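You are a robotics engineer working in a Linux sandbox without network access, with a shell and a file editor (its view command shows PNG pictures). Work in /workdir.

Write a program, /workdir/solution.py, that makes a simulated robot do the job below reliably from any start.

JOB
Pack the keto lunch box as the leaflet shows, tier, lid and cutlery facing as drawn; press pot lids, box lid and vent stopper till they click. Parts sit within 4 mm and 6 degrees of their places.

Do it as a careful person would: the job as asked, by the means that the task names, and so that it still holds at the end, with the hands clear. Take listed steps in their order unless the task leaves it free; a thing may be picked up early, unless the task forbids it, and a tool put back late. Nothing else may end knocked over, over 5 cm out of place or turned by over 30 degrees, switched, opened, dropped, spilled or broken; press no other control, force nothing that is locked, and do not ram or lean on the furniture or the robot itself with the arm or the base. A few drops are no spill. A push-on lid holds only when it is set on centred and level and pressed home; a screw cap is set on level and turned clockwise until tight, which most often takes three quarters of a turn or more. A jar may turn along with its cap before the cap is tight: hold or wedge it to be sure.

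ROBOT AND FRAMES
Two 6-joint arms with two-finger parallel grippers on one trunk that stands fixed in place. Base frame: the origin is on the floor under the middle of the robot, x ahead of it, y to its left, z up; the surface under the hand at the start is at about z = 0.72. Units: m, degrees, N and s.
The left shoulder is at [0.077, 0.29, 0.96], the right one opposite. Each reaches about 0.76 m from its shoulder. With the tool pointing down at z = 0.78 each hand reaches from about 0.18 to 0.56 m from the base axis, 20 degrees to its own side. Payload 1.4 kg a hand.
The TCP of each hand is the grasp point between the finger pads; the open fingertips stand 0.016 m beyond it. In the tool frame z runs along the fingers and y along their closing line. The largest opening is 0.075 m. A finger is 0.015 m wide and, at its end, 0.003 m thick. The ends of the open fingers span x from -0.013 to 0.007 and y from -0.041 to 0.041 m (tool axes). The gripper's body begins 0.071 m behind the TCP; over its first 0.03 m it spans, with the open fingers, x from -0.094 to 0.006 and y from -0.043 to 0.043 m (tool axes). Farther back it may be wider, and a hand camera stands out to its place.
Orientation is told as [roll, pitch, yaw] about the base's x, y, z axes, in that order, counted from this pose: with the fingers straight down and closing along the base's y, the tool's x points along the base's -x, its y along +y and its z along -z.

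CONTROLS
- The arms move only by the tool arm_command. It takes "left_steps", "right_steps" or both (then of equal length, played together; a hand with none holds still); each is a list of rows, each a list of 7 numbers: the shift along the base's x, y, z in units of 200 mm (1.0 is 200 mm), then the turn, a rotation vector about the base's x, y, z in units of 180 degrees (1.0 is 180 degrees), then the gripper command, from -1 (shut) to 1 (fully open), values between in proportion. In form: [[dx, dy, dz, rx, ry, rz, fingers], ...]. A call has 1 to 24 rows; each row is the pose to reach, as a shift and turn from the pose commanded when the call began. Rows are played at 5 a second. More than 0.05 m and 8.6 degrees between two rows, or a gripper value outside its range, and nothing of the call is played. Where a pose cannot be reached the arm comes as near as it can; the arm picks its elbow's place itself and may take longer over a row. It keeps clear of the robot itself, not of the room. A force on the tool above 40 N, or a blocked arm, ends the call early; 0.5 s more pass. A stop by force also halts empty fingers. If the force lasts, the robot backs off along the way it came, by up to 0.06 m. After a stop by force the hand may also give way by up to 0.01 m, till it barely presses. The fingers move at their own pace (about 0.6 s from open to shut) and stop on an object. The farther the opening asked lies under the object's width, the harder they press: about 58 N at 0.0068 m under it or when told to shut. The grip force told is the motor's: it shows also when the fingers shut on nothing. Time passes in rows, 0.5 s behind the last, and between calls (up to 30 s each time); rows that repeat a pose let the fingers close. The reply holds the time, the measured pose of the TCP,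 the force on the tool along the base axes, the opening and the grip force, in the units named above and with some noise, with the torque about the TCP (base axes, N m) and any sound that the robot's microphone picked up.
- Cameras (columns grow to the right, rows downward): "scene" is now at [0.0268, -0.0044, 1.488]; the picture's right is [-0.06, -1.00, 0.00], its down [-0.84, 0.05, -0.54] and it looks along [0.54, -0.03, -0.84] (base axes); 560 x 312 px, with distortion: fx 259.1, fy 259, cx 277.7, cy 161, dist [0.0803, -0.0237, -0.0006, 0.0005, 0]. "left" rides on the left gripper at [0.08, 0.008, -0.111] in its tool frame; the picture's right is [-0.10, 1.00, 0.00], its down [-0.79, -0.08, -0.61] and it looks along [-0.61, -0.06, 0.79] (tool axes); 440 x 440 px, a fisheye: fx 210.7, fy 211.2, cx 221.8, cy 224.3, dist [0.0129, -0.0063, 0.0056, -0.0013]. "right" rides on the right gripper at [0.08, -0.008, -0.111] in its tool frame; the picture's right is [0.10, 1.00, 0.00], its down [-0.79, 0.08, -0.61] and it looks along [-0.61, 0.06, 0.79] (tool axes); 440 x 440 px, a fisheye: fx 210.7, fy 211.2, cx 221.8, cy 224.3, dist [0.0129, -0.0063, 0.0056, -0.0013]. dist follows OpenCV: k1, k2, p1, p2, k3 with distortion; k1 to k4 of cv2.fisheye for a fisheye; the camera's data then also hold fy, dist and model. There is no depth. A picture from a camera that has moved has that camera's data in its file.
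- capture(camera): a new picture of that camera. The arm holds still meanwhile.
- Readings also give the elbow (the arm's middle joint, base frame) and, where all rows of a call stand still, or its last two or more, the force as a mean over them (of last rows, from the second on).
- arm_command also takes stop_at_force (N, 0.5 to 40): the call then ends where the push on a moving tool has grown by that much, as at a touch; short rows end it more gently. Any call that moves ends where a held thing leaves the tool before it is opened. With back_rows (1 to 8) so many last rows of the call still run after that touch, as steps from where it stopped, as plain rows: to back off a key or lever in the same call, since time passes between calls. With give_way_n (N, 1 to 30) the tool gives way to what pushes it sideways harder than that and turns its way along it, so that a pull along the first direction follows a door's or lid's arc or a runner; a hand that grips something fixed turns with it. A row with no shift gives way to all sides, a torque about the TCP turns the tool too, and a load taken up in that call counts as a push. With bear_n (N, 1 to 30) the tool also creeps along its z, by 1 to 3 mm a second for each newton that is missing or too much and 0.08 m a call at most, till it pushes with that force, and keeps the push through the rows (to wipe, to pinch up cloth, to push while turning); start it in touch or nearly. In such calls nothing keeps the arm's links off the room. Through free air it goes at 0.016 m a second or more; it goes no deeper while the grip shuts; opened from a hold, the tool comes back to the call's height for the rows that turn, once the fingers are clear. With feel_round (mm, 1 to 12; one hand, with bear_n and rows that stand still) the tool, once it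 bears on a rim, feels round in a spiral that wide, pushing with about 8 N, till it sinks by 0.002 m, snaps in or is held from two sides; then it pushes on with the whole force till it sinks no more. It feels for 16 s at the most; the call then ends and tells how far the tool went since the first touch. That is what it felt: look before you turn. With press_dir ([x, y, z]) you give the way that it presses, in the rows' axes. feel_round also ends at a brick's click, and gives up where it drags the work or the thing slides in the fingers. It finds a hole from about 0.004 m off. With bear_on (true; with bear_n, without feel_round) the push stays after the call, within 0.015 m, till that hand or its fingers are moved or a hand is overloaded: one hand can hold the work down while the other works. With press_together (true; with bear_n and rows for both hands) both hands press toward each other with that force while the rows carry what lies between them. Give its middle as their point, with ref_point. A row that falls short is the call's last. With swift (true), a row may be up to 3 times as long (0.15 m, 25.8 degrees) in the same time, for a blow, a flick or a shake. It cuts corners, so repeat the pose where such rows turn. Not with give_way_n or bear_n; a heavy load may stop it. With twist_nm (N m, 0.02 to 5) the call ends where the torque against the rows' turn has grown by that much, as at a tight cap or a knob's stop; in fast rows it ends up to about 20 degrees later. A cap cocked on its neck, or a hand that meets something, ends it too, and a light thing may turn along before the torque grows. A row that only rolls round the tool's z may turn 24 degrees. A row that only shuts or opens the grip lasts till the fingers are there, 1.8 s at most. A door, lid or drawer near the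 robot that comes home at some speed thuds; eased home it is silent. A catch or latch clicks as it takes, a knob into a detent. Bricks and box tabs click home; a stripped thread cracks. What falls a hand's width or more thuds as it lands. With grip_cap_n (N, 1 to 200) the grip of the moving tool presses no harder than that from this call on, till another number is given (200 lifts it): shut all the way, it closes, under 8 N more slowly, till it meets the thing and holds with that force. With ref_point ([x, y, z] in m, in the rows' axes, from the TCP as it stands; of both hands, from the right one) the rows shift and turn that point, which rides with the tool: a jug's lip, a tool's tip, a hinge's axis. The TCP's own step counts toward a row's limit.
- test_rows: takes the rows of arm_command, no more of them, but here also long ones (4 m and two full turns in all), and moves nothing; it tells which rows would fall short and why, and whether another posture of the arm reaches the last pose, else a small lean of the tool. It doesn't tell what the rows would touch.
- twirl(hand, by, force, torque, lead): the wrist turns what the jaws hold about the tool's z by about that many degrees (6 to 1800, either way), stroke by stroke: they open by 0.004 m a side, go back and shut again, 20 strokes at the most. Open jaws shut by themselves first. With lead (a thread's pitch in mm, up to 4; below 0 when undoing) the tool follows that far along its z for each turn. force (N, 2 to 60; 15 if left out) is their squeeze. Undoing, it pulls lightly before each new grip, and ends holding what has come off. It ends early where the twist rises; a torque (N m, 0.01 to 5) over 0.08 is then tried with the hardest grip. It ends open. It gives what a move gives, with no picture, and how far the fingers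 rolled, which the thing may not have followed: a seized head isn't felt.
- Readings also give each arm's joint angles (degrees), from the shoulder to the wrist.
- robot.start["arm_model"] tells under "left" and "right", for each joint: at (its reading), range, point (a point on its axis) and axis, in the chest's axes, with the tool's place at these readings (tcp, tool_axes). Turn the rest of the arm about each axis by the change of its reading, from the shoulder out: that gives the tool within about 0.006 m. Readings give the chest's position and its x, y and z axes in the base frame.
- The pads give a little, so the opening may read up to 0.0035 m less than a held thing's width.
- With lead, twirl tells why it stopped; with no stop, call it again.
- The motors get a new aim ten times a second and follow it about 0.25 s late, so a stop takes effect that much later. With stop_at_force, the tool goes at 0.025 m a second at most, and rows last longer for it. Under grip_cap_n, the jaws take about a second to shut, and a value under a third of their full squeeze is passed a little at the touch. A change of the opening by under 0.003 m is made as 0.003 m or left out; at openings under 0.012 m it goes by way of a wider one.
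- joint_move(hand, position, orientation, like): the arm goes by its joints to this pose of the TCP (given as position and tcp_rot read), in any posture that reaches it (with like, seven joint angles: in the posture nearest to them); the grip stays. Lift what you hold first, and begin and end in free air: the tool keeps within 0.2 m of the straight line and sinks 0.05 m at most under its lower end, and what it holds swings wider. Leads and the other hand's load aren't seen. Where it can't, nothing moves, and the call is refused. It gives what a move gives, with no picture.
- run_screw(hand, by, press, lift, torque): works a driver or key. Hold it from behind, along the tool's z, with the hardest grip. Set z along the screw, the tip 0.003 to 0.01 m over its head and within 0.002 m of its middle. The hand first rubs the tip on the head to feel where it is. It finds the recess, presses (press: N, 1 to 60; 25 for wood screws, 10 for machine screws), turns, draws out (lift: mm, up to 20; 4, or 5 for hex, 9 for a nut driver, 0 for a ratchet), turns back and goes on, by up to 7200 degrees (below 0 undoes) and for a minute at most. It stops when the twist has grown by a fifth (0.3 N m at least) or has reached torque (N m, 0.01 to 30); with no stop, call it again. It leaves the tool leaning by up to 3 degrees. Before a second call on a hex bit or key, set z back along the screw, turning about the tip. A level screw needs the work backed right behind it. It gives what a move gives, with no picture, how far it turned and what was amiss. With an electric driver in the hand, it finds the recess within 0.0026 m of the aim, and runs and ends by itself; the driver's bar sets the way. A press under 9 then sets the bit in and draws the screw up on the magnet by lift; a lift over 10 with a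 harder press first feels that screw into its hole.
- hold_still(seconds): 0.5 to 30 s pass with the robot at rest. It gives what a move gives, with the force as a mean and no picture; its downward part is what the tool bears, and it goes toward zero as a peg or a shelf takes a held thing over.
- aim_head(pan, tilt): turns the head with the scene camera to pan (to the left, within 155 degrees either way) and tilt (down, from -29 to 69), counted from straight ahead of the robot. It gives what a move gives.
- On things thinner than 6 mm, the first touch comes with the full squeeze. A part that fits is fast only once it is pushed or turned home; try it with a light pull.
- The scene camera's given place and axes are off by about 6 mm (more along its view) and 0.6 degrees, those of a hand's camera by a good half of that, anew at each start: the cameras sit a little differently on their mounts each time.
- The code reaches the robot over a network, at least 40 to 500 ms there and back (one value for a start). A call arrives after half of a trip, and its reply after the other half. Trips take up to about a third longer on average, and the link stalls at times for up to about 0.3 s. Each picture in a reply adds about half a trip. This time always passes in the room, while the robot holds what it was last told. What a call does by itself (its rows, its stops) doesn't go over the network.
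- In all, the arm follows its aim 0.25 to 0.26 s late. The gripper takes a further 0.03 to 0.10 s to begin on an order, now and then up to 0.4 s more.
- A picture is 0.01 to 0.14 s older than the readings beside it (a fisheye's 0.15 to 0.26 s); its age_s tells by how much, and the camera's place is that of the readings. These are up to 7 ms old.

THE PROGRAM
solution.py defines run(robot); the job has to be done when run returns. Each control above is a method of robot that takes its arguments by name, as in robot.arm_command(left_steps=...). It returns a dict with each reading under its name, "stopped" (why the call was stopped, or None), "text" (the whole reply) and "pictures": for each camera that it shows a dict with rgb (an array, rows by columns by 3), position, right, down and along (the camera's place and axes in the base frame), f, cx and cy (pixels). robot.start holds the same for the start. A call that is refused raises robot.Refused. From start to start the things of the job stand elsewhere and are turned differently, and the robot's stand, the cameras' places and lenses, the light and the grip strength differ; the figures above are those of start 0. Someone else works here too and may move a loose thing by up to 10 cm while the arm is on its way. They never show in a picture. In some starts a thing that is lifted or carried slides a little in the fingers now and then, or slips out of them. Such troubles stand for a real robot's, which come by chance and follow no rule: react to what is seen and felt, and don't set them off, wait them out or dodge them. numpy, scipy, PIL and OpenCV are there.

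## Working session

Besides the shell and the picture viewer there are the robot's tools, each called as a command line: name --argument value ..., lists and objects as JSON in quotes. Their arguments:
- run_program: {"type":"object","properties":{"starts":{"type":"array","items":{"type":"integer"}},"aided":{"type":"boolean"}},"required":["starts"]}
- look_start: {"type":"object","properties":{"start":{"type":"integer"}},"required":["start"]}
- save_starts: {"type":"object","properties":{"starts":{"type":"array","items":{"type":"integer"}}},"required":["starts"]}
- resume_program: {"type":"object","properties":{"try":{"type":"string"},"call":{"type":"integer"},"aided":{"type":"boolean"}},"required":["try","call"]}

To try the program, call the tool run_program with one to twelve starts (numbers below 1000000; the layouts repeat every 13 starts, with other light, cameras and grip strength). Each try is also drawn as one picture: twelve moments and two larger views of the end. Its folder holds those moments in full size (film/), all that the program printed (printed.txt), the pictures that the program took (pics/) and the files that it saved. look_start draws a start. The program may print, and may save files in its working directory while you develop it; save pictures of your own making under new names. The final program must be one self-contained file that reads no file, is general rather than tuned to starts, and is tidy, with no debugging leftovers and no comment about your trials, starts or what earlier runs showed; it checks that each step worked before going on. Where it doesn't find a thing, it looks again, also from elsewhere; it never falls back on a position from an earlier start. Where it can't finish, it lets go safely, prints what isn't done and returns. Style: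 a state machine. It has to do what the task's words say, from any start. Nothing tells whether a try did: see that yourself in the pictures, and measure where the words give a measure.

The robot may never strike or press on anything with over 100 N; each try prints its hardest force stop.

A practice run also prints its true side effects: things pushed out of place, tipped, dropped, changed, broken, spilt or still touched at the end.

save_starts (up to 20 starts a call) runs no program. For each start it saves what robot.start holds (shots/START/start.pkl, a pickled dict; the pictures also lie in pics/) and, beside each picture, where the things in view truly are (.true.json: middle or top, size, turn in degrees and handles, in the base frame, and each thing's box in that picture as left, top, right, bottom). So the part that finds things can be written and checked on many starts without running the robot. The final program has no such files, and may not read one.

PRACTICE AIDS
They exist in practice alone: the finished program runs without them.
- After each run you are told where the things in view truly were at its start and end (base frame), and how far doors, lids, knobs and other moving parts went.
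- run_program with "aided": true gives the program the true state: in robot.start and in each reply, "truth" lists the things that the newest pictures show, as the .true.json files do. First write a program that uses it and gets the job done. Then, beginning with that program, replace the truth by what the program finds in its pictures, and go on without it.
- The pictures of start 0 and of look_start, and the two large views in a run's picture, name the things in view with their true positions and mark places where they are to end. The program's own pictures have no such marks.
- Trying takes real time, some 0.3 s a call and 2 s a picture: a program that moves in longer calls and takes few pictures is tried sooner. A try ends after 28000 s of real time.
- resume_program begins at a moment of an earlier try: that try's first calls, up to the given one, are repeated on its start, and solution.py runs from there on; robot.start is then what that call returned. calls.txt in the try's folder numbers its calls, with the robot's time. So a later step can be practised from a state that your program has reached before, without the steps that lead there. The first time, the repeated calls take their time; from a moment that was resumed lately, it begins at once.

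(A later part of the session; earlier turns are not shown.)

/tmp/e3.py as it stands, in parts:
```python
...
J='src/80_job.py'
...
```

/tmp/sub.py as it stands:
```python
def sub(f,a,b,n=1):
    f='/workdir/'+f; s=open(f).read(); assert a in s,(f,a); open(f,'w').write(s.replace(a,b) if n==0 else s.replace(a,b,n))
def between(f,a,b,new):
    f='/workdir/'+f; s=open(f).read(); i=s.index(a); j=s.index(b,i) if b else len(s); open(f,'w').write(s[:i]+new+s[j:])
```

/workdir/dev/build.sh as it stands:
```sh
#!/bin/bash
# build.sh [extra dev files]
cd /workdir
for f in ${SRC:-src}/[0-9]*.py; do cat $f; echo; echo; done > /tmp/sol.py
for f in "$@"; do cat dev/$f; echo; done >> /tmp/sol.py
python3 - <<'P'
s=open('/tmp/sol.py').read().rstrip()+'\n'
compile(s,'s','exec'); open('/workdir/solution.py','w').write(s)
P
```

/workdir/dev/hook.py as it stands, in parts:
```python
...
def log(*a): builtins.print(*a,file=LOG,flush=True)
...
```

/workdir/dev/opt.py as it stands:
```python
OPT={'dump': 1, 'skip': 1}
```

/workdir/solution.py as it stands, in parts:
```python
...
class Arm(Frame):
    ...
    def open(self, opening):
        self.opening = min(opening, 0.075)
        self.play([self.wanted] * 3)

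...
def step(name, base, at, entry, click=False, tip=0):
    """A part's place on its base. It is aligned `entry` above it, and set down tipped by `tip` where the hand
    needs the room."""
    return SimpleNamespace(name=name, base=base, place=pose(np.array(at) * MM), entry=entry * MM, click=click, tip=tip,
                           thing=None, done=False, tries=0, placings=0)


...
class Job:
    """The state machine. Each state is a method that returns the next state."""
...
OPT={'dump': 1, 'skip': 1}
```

```bash
cd /workdir && cat src/80_job.py
```

```text
# ---------------------------------------------------------------- the job

class Job:
    """The state machine. Each state is a method that returns the next state."""
    STATION = np.array([0.335, -0.38])  # where the right arm packs the box with ease
    RELAY = np.array([0.31, 0.04])  # where both arms reach
    PARKS = dict(left=pose([0.25, 0.47, 0.98], tool(0)), right=pose([0.25, -0.5, 0.98], tool(0)))
    VIEWS = [("left", pose([0.5, 0.38, 0.93], tool(10, 12))), ("left", pose([0.48, 0.15, 0.92], tool(-35, 12))),
             ("right", pose([0.51, -0.47, 0.92], tool(-20, 15))), ("right", pose([0.5, -0.28, 0.9], tool(25, 12))),
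             ("right", pose([0.47, -0.08, 0.92], tool(20, 15)))]

    def __init__(self, robot):
        self.steps = leaflet()
        self.bench = Bench(robot, [step.name for step in self.steps])
        self.arm = self.bench.arms["right"]
        self.attempts = self.stops = 0
        self.step = self.thing = self.base = self.place = self.grasp = self.spare = self.slant = self.origin = None
        self.relaying = False

    # ---- poses

    @property
    def goal(self):
        return self.base.pose @ self.place if self.base else self.place

    @property
    def root(self):
        """The box, on which the base rides."""
        return self.steps[0].thing

    @property
    def entry(self):
        return 0.02 if self.relaying else self.step.entry

    @property
    def clicks(self):
        """Whether the thing is to be pressed home where it is going."""
        return self.step.click and not self.relaying

    @property
    def taking(self):
        """The tool's pose for the grasp."""
        return self.thing.levelled(apply(self.grasp, PINCH)) @ self.grasp @ self.slant

    @property
    def upward(self):
        """The steepest way along the finger pads, in the pose for the grasp."""
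        across = self.taking[:3, 1]
        return unit(Z - across[2] * across)

    @property
    def near(self):
        """Whether the thing is about in its place already."""
        step = self.step
        return step.base is not None and self.thing.parent is self.steps[step.base].thing and error(step) < 3

    @property
    def held(self):
        return self.thing is not None and self.thing.held

    @property
    def proud(self):
        """How high the thing stands above where it is to be set down."""
        return (self.thing.pose - self.setting(self.goal))[2, 3]

    @property
    def caught(self):
        """Whether the thing rests on the rim of its seat."""
        limit = 5.2 * MM if self.step.click else max(3 * MM, 0.14 * self.entry)
        return self.base is not None and self.thing.lift(self.setting(self.goal)) > limit

    @property
    def gripping(self):
        """Whether the fingers rest on something as wide as the thing."""
        return self.arm.width > 1.2 * MM and abs(self.arm.width - GRIPS[self.thing.name].width) < 7 * MM

    @property
    def secure(self):
        """Whether the thing is in the hand and, unless it is only to be laid down, was seen there."""
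        return self.gripping and (self.thing.seen or self.base is None)

    def setting(self, goal, height=0.0):
        """The pose in which the thing is brought down on a goal, that high above it."""
        if self.relaying or not self.step.tip:
            return shifted(goal, height * Z)
        outward = np.sign(dot(goal[:3, 0], self.base.pose[:3, 0]))
        edge = outward * self.thing.shape.low[0] * X
        tipped = pose(edge + outward * MM * X, rot(-outward * self.step.tip * DEG * Y)) @ pose(-edge)
        return shifted(goal @ tipped, (height - 0.7 * MM) * Z)

    def carrying(self, T):
        """The tool's pose that brings the held thing to this pose."""
        return T @ inv(self.thing.local)

    def raised(self, T):
        """The pose straight above at which hand and load pass over everything."""
        points = np.vstack(hand_points(self.arm.opening))
        margin = 0.025
        if self.held:
            points = np.vstack([points, apply(self.thing.local, self.thing.shape.corners)])
            margin += 0.04 * (self.thing.name == "box")
        lowest = apply(T, points)[:, 2].min()
        return shifted(T, max(0, self.bench.top() + margin - lowest) * Z)

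    def travel(self, T):
        self.arm.move(self.raised(self.arm.pose), self.raised(T), T)

    def use(self, side):
        if self.arm.side != side:
            self.travel(self.PARKS[self.arm.side])
            self.arm = self.bench.arms[side]

    def watch(self, *suspects):
        self.bench.look(self.arm, *([self.root] if self.base else []), *suspects, self.thing)

    def inspect(self, point, turn):
        """Brings the hand's camera steeply over a point, from a side that is turned so far off the arm's own."""
        way = point - self.arm.pivots[0]
        heading = np.arctan2(way[1], way[0]) / DEG + turn
        lean = np.interp(norm(way[:2]), [0.35, 0.6], [0, 25])
        self.travel(self.raised(pose(point + rot(heading * DEG * Z) @ [0.015, 0, 0], tool(heading, lean))))

    # ---- choosing a grasp

    def merit(self, arm, T, hand, own, push):
        """How well the arm reaches a pose of the tool, and pushes there, with room round the hand; None where it
        doesn't."""
        fingers, body = hand
        points = apply(T, np.vstack(hand))
        room = min(self.bench.room(points, [self.thing]), self.thing.shape.gap(apply(inv(own) @ T, body)),
                   apply(T, body)[:, 2].min() - TABLE - 0.012, apply(T, fingers)[:, 2].min() - TABLE + 0.004)
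        joints = arm.posture(T) if room > -0.5 * MM else None
        if joints is None or arm.posture(shifted(T, 0.06 * Z)) is None:
            return None
        leeway = min(arm.leeway(joints), arm.leeway(joints + arm.strain(joints, -push * Z, own[:3, 3])))
        if leeway < 0.012:
            return None
        spare = min(np.minimum(joints - arm.limits[:, 0], arm.limits[:, 1] - joints).min() / DEG, leeway / 0.002 - 2)
        return (6 * np.tanh(room / (1.5 * MM)) + 8 * np.tanh(room / (6 * MM)) + 4 * np.tanh(spare / 7)
                - abs(joints[5]) - 2 * abs(joints[4] - np.pi / 2))

    def best_turn(self, arm, T, grasp, spare, setting=np.array, push=0):
        """The merit of the best among the turns that leave a thing at this pose looking the same, and that turn."""
        hand, options = hand_points(GRIPS[self.thing.name].width, spare), []
        for turn in range(0, 360, self.thing.shape.period or 10):
            own = setting(T @ pose(yaw=turn))
            merit = self.merit(arm, own @ grasp, hand, own, push)
            if merit is not None:
                options.append((merit, turn))
        return max(options, default=None)

    def choose_grasp(self, arm, spare, slant):
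        """Settles on the grasp that suits best both where the thing is, with the fingers open by that much to
        spare and slanted so far aside, and where it goes. What is to be pressed is held upright, as a leaning tool
        slides off."""
        hold, options = GRIPS[self.thing.name], []
        slant = pose(PINCH - 2 * MM * Z * bool(slant), rot(slant * DEG * X)) @ pose(-PINCH)
        leans, liked, push = (range(-8, 9, 4), -4, PUSHES[-1]) if self.clicks else (range(-8, 57, 4), 4, 0)
        for x, y, heading in hold.spots:
            for lean in leans:
                pinch = np.array([x * MM, y * MM, hold.height])
                grasp = pose(pinch, tool(heading, lean)) @ pose(-PINCH)
                pick = self.best_turn(arm, self.thing.levelled(pinch), grasp @ slant, spare)
                put = pick and self.best_turn(arm, self.goal, grasp, hold.release - hold.width, self.setting, push)
                if put:
                    cost = abs(lean - liked) / 6 + np.hypot(x, y) / 8
                    options.append((pick[0] + put[0] - cost, pose(yaw=pick[1]) @ grasp, put[1] - pick[1]))
        if options:
            _, self.grasp, turn = max(options, key=lambda option: option[0])
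            self.place, self.spare, self.slant = self.place @ pose(yaw=turn), spare, slant
        return bool(options)

    # ---- states

    def survey(self):
        """Finds the things with the head's camera, and gauges both arms on them."""
        bench = self.bench
        for side, arm in bench.arms.items():
            arm.move(self.PARKS[side])
        bench.capture()
        bench.find()
        for side, view in self.VIEWS:
            self.use(side)
            self.travel(view)
            bench.look(self.arm)
            bench.find()
        return self.next_step

    def next_step(self):
        self.step = step = next((step for step in self.steps if not step.done), None)
        if step is None:
            return self.finish
        if step.thing is None:
            taken = [other.thing for other in self.steps]
            free = [thing for thing in self.bench.things if thing.name == step.name and thing not in taken]
            step.thing = min(free, key=lambda thing: (not thing.known, norm(thing.position[:2] - self.STATION)))
        self.thing = step.thing
        step.tries += 1
        if step.tries > 12 or (step.placings >= 3 and self.near):
            return self.give_up
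        return self.plan if self.thing.known else self.seek

    def seek(self):
        """Looks for the step's thing round the place where it last was, and then all over the table."""
        bench, thing, views = self.bench, self.thing, []
        for turn in (0, -50, 50) if thing.position.any() else ():
            self.use("left" if thing.position[1] > 0.1 else "right")
            self.inspect(np.r_[thing.position[:2], TABLE + 0.09 + thing.shape.reach], turn)
            bench.look(self.arm)
            if thing.shape.small:
                bench.find(around(thing, 0.2), 5)
            if thing.known:
                return self.next_step
            views.append(bench.view(thing))
        bench.retrieve(thing, views)
        if thing.known:
            return self.next_step
        self.travel(self.PARKS[self.arm.side])
        bench.look(None)
        bench.find(height=5)
        for side, view in self.VIEWS[::-1]:
            if not thing.known:
                self.use(side)
                self.travel(view)
                bench.look(self.arm)
                bench.find(height=5)
        self.step.tries += 3 * (not thing.known)
        return self.next_step

    def plan(self):
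        """Picks the arm and the grasp. What can't be taken to its place in one grasp is first laid down near by."""
        step, bench = self.step, self.bench
        ways = [("right", False)]
        if step.name not in UNSTEADY and not self.near:
            ways += [("right", True), ("left", True)]
        for side, self.relaying in ways:
            for spare, slant in [(0.017, 0), (0.007, 0)] + [(0.007, step.tip), (0.007, -step.tip)] * bool(step.tip):
                if self.relaying or step.base is None:
                    self.base = None
                    self.place = bench.free_spot(self.thing, self.RELAY if self.relaying else self.STATION)
                else:
                    self.base, self.place = self.steps[step.base].thing, step.place
                if self.choose_grasp(bench.arms[side], spare, slant):
                    self.use(side)
                    return self.approach
        if self.near:
            return self.give_up
        self.thing.known = False
        return self.next_step

    def approach(self):
        """Hovers over the thing and makes sure of its pose."""
        arm, thing, bench = self.arm, self.thing, self.bench
        arm.opening = 0.075
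        self.travel(self.raised(self.taking))
        before = thing.pose
        bench.look(arm, thing)
        thing.known = thing.seen
        if thing.known:
            bench.face(thing)
        bench.find(around(thing, 0.13), 3)
        moved = untwist(inv(before) @ thing.pose)
        if not thing.known or norm(moved[:3]) > 0.012 or abs(moved[5]) > 10 * DEG:
            return self.next_step
        return self.pick

    def pick(self):
        arm, thing, bench, hold = self.arm, self.thing, self.bench, GRIPS[self.thing.name]
        arm.opening = min(0.075, hold.width + self.spare)
        arm.ease(shifted(self.taking, (thing.shape.high[2] - hold.height + 0.012) * self.upward), 3 * MM, 2)
        before = thing.position
        bench.look(arm, thing)
        if not thing.seen or norm(thing.position - before) > 8 * MM:
            return self.next_step
        arm.ease(self.taking, 1.7 * MM, 5)
        if norm(arm.miss(self.taking)[:3]) > 9 * MM:
            return self.withdraw
        self.origin, self.attempts, arm.clicked, near = thing.pose, 0, False, self.near
        arm.shut(hold.force, hold.width)
        if not self.gripping:
            return self.withdraw
        thing.clamp(arm, self.grasp)
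        bench.look(arm)
        arm.glide(shifted(arm.pose, 0.025 * Z), 10, 0.6)
        return self.retry if near else self.carry

    def carry(self):
        arm, thing, bench = self.arm, self.thing, self.bench
        arm.move(self.raised(arm.pose))
        bench.look(arm, thing)
        if not self.secure:
            return self.lost
        hover = self.raised(self.carrying(self.setting(self.goal)))
        if thing.shape.reach > 0.1 and self.base:
            hover = hover @ pose(np.copysign(0.06, thing.local[1, 3]) * Y)
        self.travel(hover)
        self.watch()
        if not self.secure:
            return self.lost
        arm.ease(self.raised(self.carrying(self.setting(self.goal, self.entry))), 3 * MM, 2)
        return self.align

    def align(self):
        """Brings the thing just above its place."""
        arm = self.arm
        within = 1.1 * MM if self.base or self.thing.name in UNSTEADY else 5 * MM
        for _ in range(4):
            arm.ease(self.carrying(self.setting(self.goal, self.entry)), within)
            self.watch()
            if not self.secure:
                return self.lost
            if norm(arm.miss(self.carrying(self.setting(self.goal, self.entry)))[:2]) < 1.2 * within:
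                break
        return self.lower

    def descend(self):
        """Lets the thing down in stages, as far as it goes."""
        arm, thing = self.arm, self.thing
        for height in np.arange(self.proud - 0.012, 0.008, -0.012):
            arm.glide(self.carrying(self.setting(self.goal, height)), 12, 0.8)
            if self.proud > height + 6 * MM:
                return
        fine = self.base and thing.shape.reach < 0.1 and not self.clicks
        arm.land(self.carrying(self.setting(self.goal)), 0 if self.clicks else 1.5, thing.position,
                 1.2 * MM if fine else np.inf)

    def lower(self):
        """Brings the thing down into its seat, and starts anew where it catches on something."""
        self.attempts += 1
        self.descend()
        self.watch()
        if self.caught:
            self.arm.rub(self.carrying(self.setting(self.goal, self.proud)), 2, self.thing.position, 5 * MM)
            self.descend()
            self.watch()
        if self.caught and not self.arm.clicked:
            if self.attempts < (2 if self.clicks else 4):
                return self.retry
            if not (self.clicks or self.step.placings):
                self.step.placings += 1
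                return self.lost
        return self.press if self.clicks else self.release

    def retry(self):
        """Lifts the thing clear of its seat, and has the other hand see from the side how it sits in the fingers."""
        self.arm.glide(shifted(self.arm.pose, (self.entry - self.proud) * Z), 10, 0.6)
        if self.attempts == 1:
            other = self.bench.arms["left"]
            other.move(pose(self.root.position + [0.02, 0.26, 0.19], tool(-80, 35)))
            self.bench.look(other, self.root, self.thing)
            other.move(self.PARKS["left"])
        return self.align

    def press(self):
        """Presses the thing home, harder and harder till it clicks."""
        arm = self.arm
        for force in PUSHES:
            if not arm.clicked:
                arm.press(self.carrying(self.goal), force, self.goal[:3, 3])
                self.watch()
        arm.relax()
        return self.release if arm.clicked or self.attempts >= 2 else self.retry

    def release(self):
        self.arm.relax()
        self.thing.unclamp(self.base)
        if self.base:
            self.root.loosen(self.root.variance(0.5, 0, 0, 0.3))
        self.withdraw()
        return self.check

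    def withdraw(self):
        """Opens the fingers, as wide as there is room for, and draws them up."""
        arm = self.arm
        least = max(arm.width + 0.005, GRIPS[self.thing.name].release)
        roomy = [width for width in least + np.arange(0, 11, 2) * MM
                 if self.bench.room(apply(arm.pose, hand_points(width)[0]), [self.thing]) > 4 * MM]
        arm.open(max(roomy, default=least))
        arm.glide(shifted(arm.pose, 0.03 * Z), 12, 0.6)
        arm.move(self.raised(arm.pose))
        return self.next_step

    def check(self):
        """Looks from several sides whether the thing sits in its place, and the loose parts still in theirs."""
        thing, step, clicked = self.thing, self.step, self.clicks and self.arm.clicked
        if clicked:
            thing.put(self.base, self.place, spread(0.7, 0.7, 0.5, 0.5))
        else:
            thing.settle(self.place[2, 3], thing.name not in SLIDING)
        loose = [other for other in self.steps if other.done and other.name in SLIDING and other.placings < 3]
        self.watch()
        seen = thing.seen
        for turn in (-50, 50) if self.base else ():
            self.inspect(thing.position, turn)
            self.watch(*[other.thing for other in loose])
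            seen |= thing.seen
            if thing.seen and max(map(error, [step] + loose)) < 0.5:
                break
        thing.props = []
        for other in loose:
            other.done = error(other) < 1
        if not self.relaying:
            step.placings += 1
            fits = step.base is None or error(step) < min(1, 0.65 + 0.15 * step.placings)
            step.done = clicked if step.click else seen and fits
        return self.next_step

    def lost(self):
        """Lays a thing back that sits badly in the fingers, or gives up one that has left them."""
        if self.gripping:
            self.relaying, self.base, self.place = True, None, self.origin
            return self.carry
        self.thing.unclamp(None)
        self.thing.known = False
        return self.withdraw

    def recover(self):
        """Gets clear after a move that was stopped, and takes the step up again."""
        arm = self.arm
        self.stops += 1
        if self.stops > 12:
            return self.finish
        if not self.held:
            arm.open(max(arm.opening, arm.width + 0.008))
        arm.move(shifted(arm.pose, 0.03 * Z), pace=0.015)
        arm.move(self.raised(arm.pose))
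        arm.glide(arm.pose)
        arm.stay()
        if self.held:
            return self.carry if self.gripping else self.lost
        return self.next_step if self.step else self.survey

    def give_up(self):
        """Goes on if the thing is at least about in its place, and ends the job if it isn't."""
        if not (self.thing.known and self.near):
            return self.finish
        print("may not be home:", self.step.name)
        self.step.done, self.step.placings = True, 3
        return self.next_step

    def finish(self):
        left = [step.name for step in self.steps if not step.done]
        if left:
            print("not done:", ", ".join(left))
        return self.put_back if self.held else self.park

    def put_back(self):
        self.travel(self.carrying(shifted(self.origin, 0.015 * Z)))
        self.arm.glide(self.carrying(self.origin))
        return self.let_go

    def let_go(self):
        self.thing.unclamp(None)
        self.withdraw()
        return self.park

    def park(self):
        self.travel(self.PARKS[self.arm.side])

    def advance(self, state):
        """Runs a state and gives the next one."""
        try:
            return state()
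        except (Stopped, self.bench.robot.Refused):
            return {self.put_back: self.let_go, self.let_go: self.park, self.park: None}.get(state, self.recover)


def run(robot):
    job = Job(robot)
    state = job.survey
    while state:
        state = job.advance(state)
```

```bash
cd /workdir && cat dev/hook.py dev/mk.py dev/ck.py dev/sm.py dev/lg.sh; ls runs; df -h /workdir | tail -1
```

```text
import os, pickle, time, traceback, builtins
np.set_printoptions(precision=1,suppress=True,linewidth=200)
NAMES={'upper tier':'tier','dip pot':'pot','hard boiled egg':'egg','waxed cheese round':'cheese','lunch fork':'fork','lunch spoon':'spoon','egg cradle':'cradle'}
LOG=None if globals().get('OFFLINE') else open('log.txt','w')
def log(*a): builtins.print(*a,file=LOG,flush=True)
def show(d): return f'{d[:3]*1e3}{d[3:]/DEG}'
Job.done=property(lambda J:next((i for i,s in enumerate(J.steps) if not s.done),21))
class Spy:
    def __init__(s,r): s.r=r; s.start=r.start; s.Refused=r.Refused; s.n=0; s.truth=r.start.get('truth'); s.t=0; s.data=[]; s.tape=[]
    def __getattr__(s,name):
        def call(**k):
            rep=getattr(s.r,name)(**k); s.n+=1; s.truth=rep.get('truth') or s.truth; s.t=rep.get('t',s.t)
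            if OPT.get('tape'): s.tape.append((name,k,rep))
            if name in('arm_command','joint_move'):
                extra=[l for l in rep['text'].split('\n') if l.strip() and not l.startswith(('t:','left_','right_','chest ','head pan','left joints','right joints','truth'))]; s.F=rep['right_force']
                o={a:b for a,b in k.items() if 'steps' not in a}; h='left' if 'left_steps' in k or k.get('hand')=='left' else 'right'
                if extra or o: log(f'    #{s.n}',o,extra,'w',rep[h+'_gripper_width'],'g',rep[h+'_finger_force'],'F',rep[h+'_force'])
                if OPT.get('trace'):
                    c=s.r.capture(camera='right'); s.n+=1
                    log('   trace',s.n,len(k.get('right_steps',[])),rep['right_position'],rep['right_tcp_rot'],rep['right_gripper_width'],rep['right_force'],[(u['name'][:3],u['centre'],u['tilt']) for u in c['truth'] if u['centre'][0]<.4 and 'egg' in u['name']])
            return rep
        return call
FITS=[]
_fit=Belief.fit
def fit_(self,picture,*a,**k):
    f=_fit(self,picture,*a,**k)
    if f:
        key=tuple(id(t) for t in a[1]); FITS[:]=[x for x in FITS if x[0]!=key]; FITS.append((key,f))
    return f
Belief.fit=fit_
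_look=Bench.look
def look_(self,arm,*sus,**k):
    del FITS[:]; before=[t.local for t in sus]; cam0=arm.pose if arm else np.eye(4)
    _look(self,arm,*sus,**k); spy=self.robot; J=spy.job
    im=cv2.resize((self.picture.rgb*1.25)[...,::-1].clip(0,255).astype(np.uint8),None,fx=1.5,fy=1.5,interpolation=cv2.INTER_CUBIC)
    for p,f in FITS:
        for q,w in zip(f.rim.pixel,f.share): cv2.circle(im,tuple(int(v) for v in ((q+.5)*1.5-.5)*16),10,(0,255,0) if w>.5 else (0,0,255),-1,cv2.LINE_AA,4)
    cv2.putText(im,f'{spy.n} {spy.state}',(5,18),0,.6,(255,255,255)); cv2.imwrite(f'o{spy.n:04d}.jpg',im[:500])
    msg=f'  look #{spy.n} cam{(arm.position-cam0[:3,3])*1e3 if arm else ""}'
    for t,b in zip(sus,before):
        msg+=f' | {t.name} {t.shown} {t.match:.2f} d{show(untwist(inv(b)@t.local))}'
    if J.thing is not None and J.thing.known and spy.truth:
        c=apply(J.thing.pose,Z*J.thing.shape.high[2]/2); tr=[t for t in spy.truth if NAMES.get(t['name'],t['name'])==J.thing.name]
        if tr:
            t=min(tr,key=lambda t:norm(c-t['centre'])); msg+=f" | err{(c-t['centre'])*1e3} tilt {tilt_of(J.thing.pose):.1f}/{t['tilt']}"
    if J.thing is not None and J.place is not None and spy.state not in('approach','pick','seek','survey'): msg+=' | off'+show(untwist(inv(J.goal)@J.thing.pose))+f' lift {J.thing.lift(J.setting(J.goal))*1e3:.1f} Fz {J.arm.reply[J.arm.side+"_force"][2]} w {J.arm.width*1e3:.1f}'
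    log(msg)
Bench.look=look_
_ease=Arm.glide
def glide_(self,goal,*a,**k):
    _ease(self,goal,*a,**k); log(f'    glide #{self.robot.n} miss',show(self.miss(goal)),'bias',show(self.bias),'F',self.reply[self.side+'_force'])
Arm.glide=glide_
for _n in('press','rub'):
    def _w(n,f):
        def g(self,goal,*a): f(self,goal,*a); log(f'    {n} #{self.robot.n} {a[0]} N miss',show(self.miss(goal)),'F',self.reply[self.side+'_force'])
        return g
    setattr(Arm,_n,_w(_n,getattr(Arm,_n)))
def report(J,spy):
    for t in J.bench.things:
        c=apply(t.pose,Z*t.shape.high[2]/2); tr=[u for u in (spy.start.get('truth') or []) if NAMES.get(u['name'],u['name'])==t.name]
        log('   ',t.name,t.known,c*1e3,f'{yaw_of(t.pose):.1f}',(c-min(tr,key=lambda u:norm(c-u['centre']))['centre'])*1e3 if tr else '')
import io,zlib,base64,sys,types
class Pk(pickle.Pickler):
    def persistent_id(s,o):
        if isinstance(o,Spy): return ('spy',)
        if isinstance(o,Shape): return ('shape',next((n for n,v in SHAPES.items() if v is o),int(np.sign(o.middle[1]))))
        if isinstance(o,Picture): return ('pic',{**o.__dict__,'raw':None,'rgb':cv2.imencode('.png',o.raw)[1].tobytes()})
def dumps(o): f=io.BytesIO(); Pk(f).dump(o); return zlib.compress(f.getvalue(),1)
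def loads(b,spy=None):
    class Un(pickle.Unpickler):
        def find_class(s,m,n): return globals()[n] if m==Job.__module__ or m=='<run_path>' else super().find_class(m,n)
        def persistent_load(s,p):
            if p[0]=='spy': return spy
            if p[0]=='shape': return SHAPES[p[1]] if p[1] in SHAPES else finger_shape(p[1])
            o=Picture.__new__(Picture); o.__dict__.update(p[1]); o.raw=cv2.imdecode(np.frombuffer(o.rgb,np.uint8),1); o.rgb=np.minimum(o.raw/np.float32(o.light),np.float32(255/np.max(o.light))); return o
    return Un(io.BytesIO(zlib.decompress(b))).load()
_pi=Picture.__init__
def pi_(s,d,light=1.0): _pi(s,d,light); s.light=light; s.raw=np.asarray(d['rgb'],np.uint8)
Picture.__init__=pi_
_cap=Bench.capture
def cap_(self,arm=None):
    _cap(self,arm)
    if OPT.get('dump'): open(f'l{self.robot.n:04d}.pkl','wb').write(dumps((self.robot.job,self.robot.state,self.robot.truth)))
Bench.capture=cap_
def run(robot):
    m=types.ModuleType(Job.__module__); m.__dict__.update(globals()); sys.modules[Job.__module__]=m
    spy=Spy(robot); t0=time.time()
    if 'resume' in OPT:
        J,name=loads(base64.b64decode(OPT['resume']),spy); spy.job=J; spy.n=OPT['call']; state=getattr(J,OPT.get('state',name))
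        for a,b in zip(J.steps,leaflet()): a.place,a.entry,a.tip=b.place,b.entry,b.tip
        J.only=OPT.get('only',getattr(J,'only',None))
    else:
        J=spy.job=Job(spy); state=J.survey
        J.only=OPT.get('sets',{}).get(tuple(robot.start['left_position']))
    try:
        while state:
            spy.state=state.__name__
            if spy.state=='next_step':
                for i,s_ in enumerate(J.steps):
                    if J.only and i not in J.only: s_.done=True; s_.placings=3
            if spy.state=='finish' and OPT.get('skip') and J.done<21 and J.done and not J.held and J.stops<=12:
                k=J.done; log('SKIPPED',k); builtins.print('SKIPPED',k)
                for i,s_ in enumerate(J.steps):
                    if i==k or (s_.base is not None and (s_.base==k or J.steps[s_.base].base==k)): s_.done=True; s_.placings=3
                state=J.next_step; continue
            if spy.state in('next_step','align','press','lower'):
                open(f's{spy.n:04d}.pkl','wb').write(dumps((J,spy.state)))
                if J.done>=OPT.get('stop',99): break
            log(f'{spy.state} {J.done} {J.thing.name if J.thing else ""} #{spy.n} t={spy.t:.0f} real={time.time()-t0:.0f}')
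            state=J.advance(state)
            if spy.state=='survey': report(J,spy)
            if spy.state=='check': log('  errors',' '.join(f'{i}:{error(s_):.2f}' for i,s_ in enumerate(J.steps) if s_.thing and s_.base is not None and s_.thing.parent and (s_ is J.step or s_.name in SLIDING)))
            if spy.state=='check' and spy.truth:
                for t in spy.truth:
                    if NAMES.get(t['name'],t['name'])==J.thing.name and norm(np.array(t['centre'])-J.thing.position)<.08: log('  truth',t['centre'],t['foot_top_z'],t['yaw'],t['tilt'])
            if spy.state=='plan' and J.grasp is not None:
                T=J.taking; U=J.goal@J.grasp
                log('  grasp',J.arm.side,'lean %.0f'%np.degrees(np.arcsin(-T[2,0])),'yaw %.0f -> %.0f'%(wrap(yaw_of(T)+180),wrap(yaw_of(U)+180)),T[:3,3]*1e3,U[:3,3]*1e3)
    except Exception as e:
        log(traceback.format_exc()); builtins.print('CRASH',repr(e))
    builtins.print('done',J.done,'real %.0f'%(time.time()-t0))
# mk.py [key=value ...]  sets={start:[steps]}  resume=run:call
import sys,pickle,base64,glob,os
O={}
for a in sys.argv[1:]:
    k,v=a.split('=',1)
    if k=='sets': O[k]={tuple(pickle.load(open(f'/workdir/shots/{s}/start.pkl','rb'))['left_position']):l for s,l in eval(v).items()}
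    elif k=='resume':
        r,c=v.split(':'); O[k]=base64.b64encode(open(glob.glob(f'/workdir/runs/{r}*')[0]+f'/s{int(c):04d}.pkl','rb').read()).decode(); O['call']=int(c)
    else: O[k]=eval(v)
open('/workdir/dev/opt.py','w').write('OPT='+repr(O)+'\n'); os.system('/workdir/dev/build.sh hook.py opt.py')
# ck.py RUN [limit] : checks with believed offsets and error against truth (less the run's median)
import sys,glob,re,numpy as np
np.set_printoptions(precision=1,suppress=True)
lim=float(sys.argv[2]) if len(sys.argv)>2 else .7
V=lambda s:np.array(s.split(),float)
ALL={}
for d in sorted(glob.glob(f'/workdir/runs/{sys.argv[1]}*')):
    R=[];last=None
    for l in open(d+'/log.txt'):
        m=re.match(r'(\w+) (\d+) (.*?) ?#(\d+)',l)
        if m: st=m
        elif l.startswith('  look'): last=l
        elif l.startswith('  errors') and 'err[' in last:
            e=re.search(r'[ ]%s:(\S+)'%st[2],l)
            if not e: continue
            m=re.search(r'#(\d+).*err\[(.*?)\] tilt (\S+)/(\S+) \| off\[(.*?)\]\[(.*?)\]',last)
            R.append((int(st[2]),st[3],int(m[1]),float(e[1]),V(m[2]),m[3],m[4],V(m[5]),V(m[6])))
    if not R: continue
    for r in R:
        med=np.median([q[4] for q in R if abs(q[0]-r[0])<=4],0)*[1,1,0]
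        ALL.setdefault(r[1],[]).append(np.r_[r[4]-med,r[7],float(r[5]),float(r[6])])
        if (r[3]>lim or int(r[6])>=3 or np.linalg.norm((r[4]-med)[:2])>2.5) and r[1] not in sys.argv[3:]: print(d[-2:],r[0],r[1],'#%d'%r[2],r[3],'err',r[4]-med,'tilt',r[5],'/',r[6],'off',r[7],r[8])
for k,v in ALL.items(): v=np.array(v); print('%-14s'%k,len(v),'mean',v.mean(0),'sd',v.std(0))
# sm.py RUN... : one line per placing
import sys,glob,re
for r in sys.argv[1:]:
  for d in sorted(glob.glob(f'/workdir/runs/{r}*')):
    out=[]; cur=''
    for l in open(d+'/log.txt'):
        m=re.match(r'(\w+) (\d+) (.*?) ?#(\d+)',l)
        if m:
            s=m[1]
            if s=='next_step':
                if cur: out.append(cur)
                cur=f'{m[2]}#{m[4]}:'
            else: cur+={'plan':'','approach':'a','pick':'p','carry':'c','align':'A','lower':'L','press':'P','release':'r','check':'k','seek':'S','recover':'!','lost':'?','withdraw':'w','survey':'','retry':'^'}.get(s,' '+s)
        elif 'rub #' in l: cur+='~'
        elif 'heard' in l: cur+='('+re.search(r"heard: ([^'\"]*)",l)[1]+')'
        elif 'Traceback' in l: cur+='CRASH'
    print(d.split('/')[-1],' '.join(o.replace('apcALrk','.') for o in out+[cur]))
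#!/bin/bash
# lg.sh RUN fromcall tocall [g]
f=$(ls -d /workdir/runs/$1*|head -1)/log.txt
python3 - "$f" $2 $3 $4 <<'P'
import sys,re
n=0
for l in open(sys.argv[1]):
    m=re.search(r'#(\d+)',l); n=int(m.group(1)) if m else n
    if not int(sys.argv[2])<=n<=int(sys.argv[3]): continue
    if len(sys.argv)<5 and ('glide' in l or "'grip_cap_n'" in l and "[]" in l): continue
    if re.match(r'    [a-z ]+ True',l): continue
    l=re.sub(r' real=\d+','',l); l=re.sub(r'\[ +','[',l); l=re.sub(r' +',' ',l); l=re.sub(r'-?0\. ','0 ',l); l=re.sub(r'-?0\.\]','0]',l); l=l.replace(' ]',']').replace('d[0 0 0][0 0 0]','d0')
    print(l.rstrip()[:260])
P
002_start0
003_start0
004_start0
005_start0
006_start0
007_start0
008_start0
008_start1
008_start5
009_start2
009_start3
010_start2
011_start0
011_start2
012_start1
012_start10
012_start11
012_start12
012_start3
012_start4
012_start6
012_start7
012_start8
012_start9
013_start1
014_start0
014_start2
014_start3
014_start4
014_start5
015_start3
015_start5
015_start7
016_start3
016_start5
016_start7
017_start0
017_start3
018_start0
018_start2
018_start3
018_start4
018_start5
019_start1
020_start0
020_start1
020_start2
020_start3
020_start4
021_start13
021_start14
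021_start17
021_start18
021_start19
021_start21
021_start22
021_start25
022_start21
023_start26
023_start27
023_start28
023_start29
023_start30
023_start31
023_start32
023_start33
023_start34
023_start35
023_start36
023_start37
024_start38
024_start39
024_start40
024_start41
024_start42
024_start43
024_start44
024_start45
024_start46
024_start47
024_start48
024_start49
025_start45
/dev/vda        252G   11G   71G  14% /
```

```bash
cd /workdir && python3 - <<'E'
exec(open('/tmp/sub.py').read())
sub('dev/hook.py',"""    try:
        while state:
            spy.state=state.__name__
""","""    rng=np.random.default_rng(int(abs(np.array(robot.start['left_position'])).sum()*1e4+abs(np.array(robot.start['right_position'])).sum()*1e7))
    FORCE={}
    if OPT.get('force'):
        FORCE={int(rng.choice([11,12])):'retry', int(rng.choice([3,9,10,13,17,18,19])):'retry'}
        if rng.random()<.5: FORCE[int(rng.choice([4,5,7,11,12,14,20]))]='lost'
        log('FORCE',FORCE)
        if rng.random()<.5:
            log('FORCE slant'); _cg=Job.choose_grasp
            Job.choose_grasp=lambda s,arm,spare,slant: (slant!=0 or s.step.name!='ice pack' or s.step.tries>2 or s.relaying) and _cg(s,arm,spare,slant)
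    try:
        while state:
            if state.__name__=='lower' and J.base is not None and J.done in FORCE:
                how=FORCE.pop(J.done); log('FORCED',how); J.attempts=1; state=getattr(J,how)
            spy.state=state.__name__
""")
E
python3 dev/mk.py dump=1 skip=1 force=1 && tail -3 solution.py
```

```text
    builtins.print('done',J.done,'real %.0f'%(time.time()-t0))

OPT={'dump': 1, 'skip': 1, 'force': 1}
```

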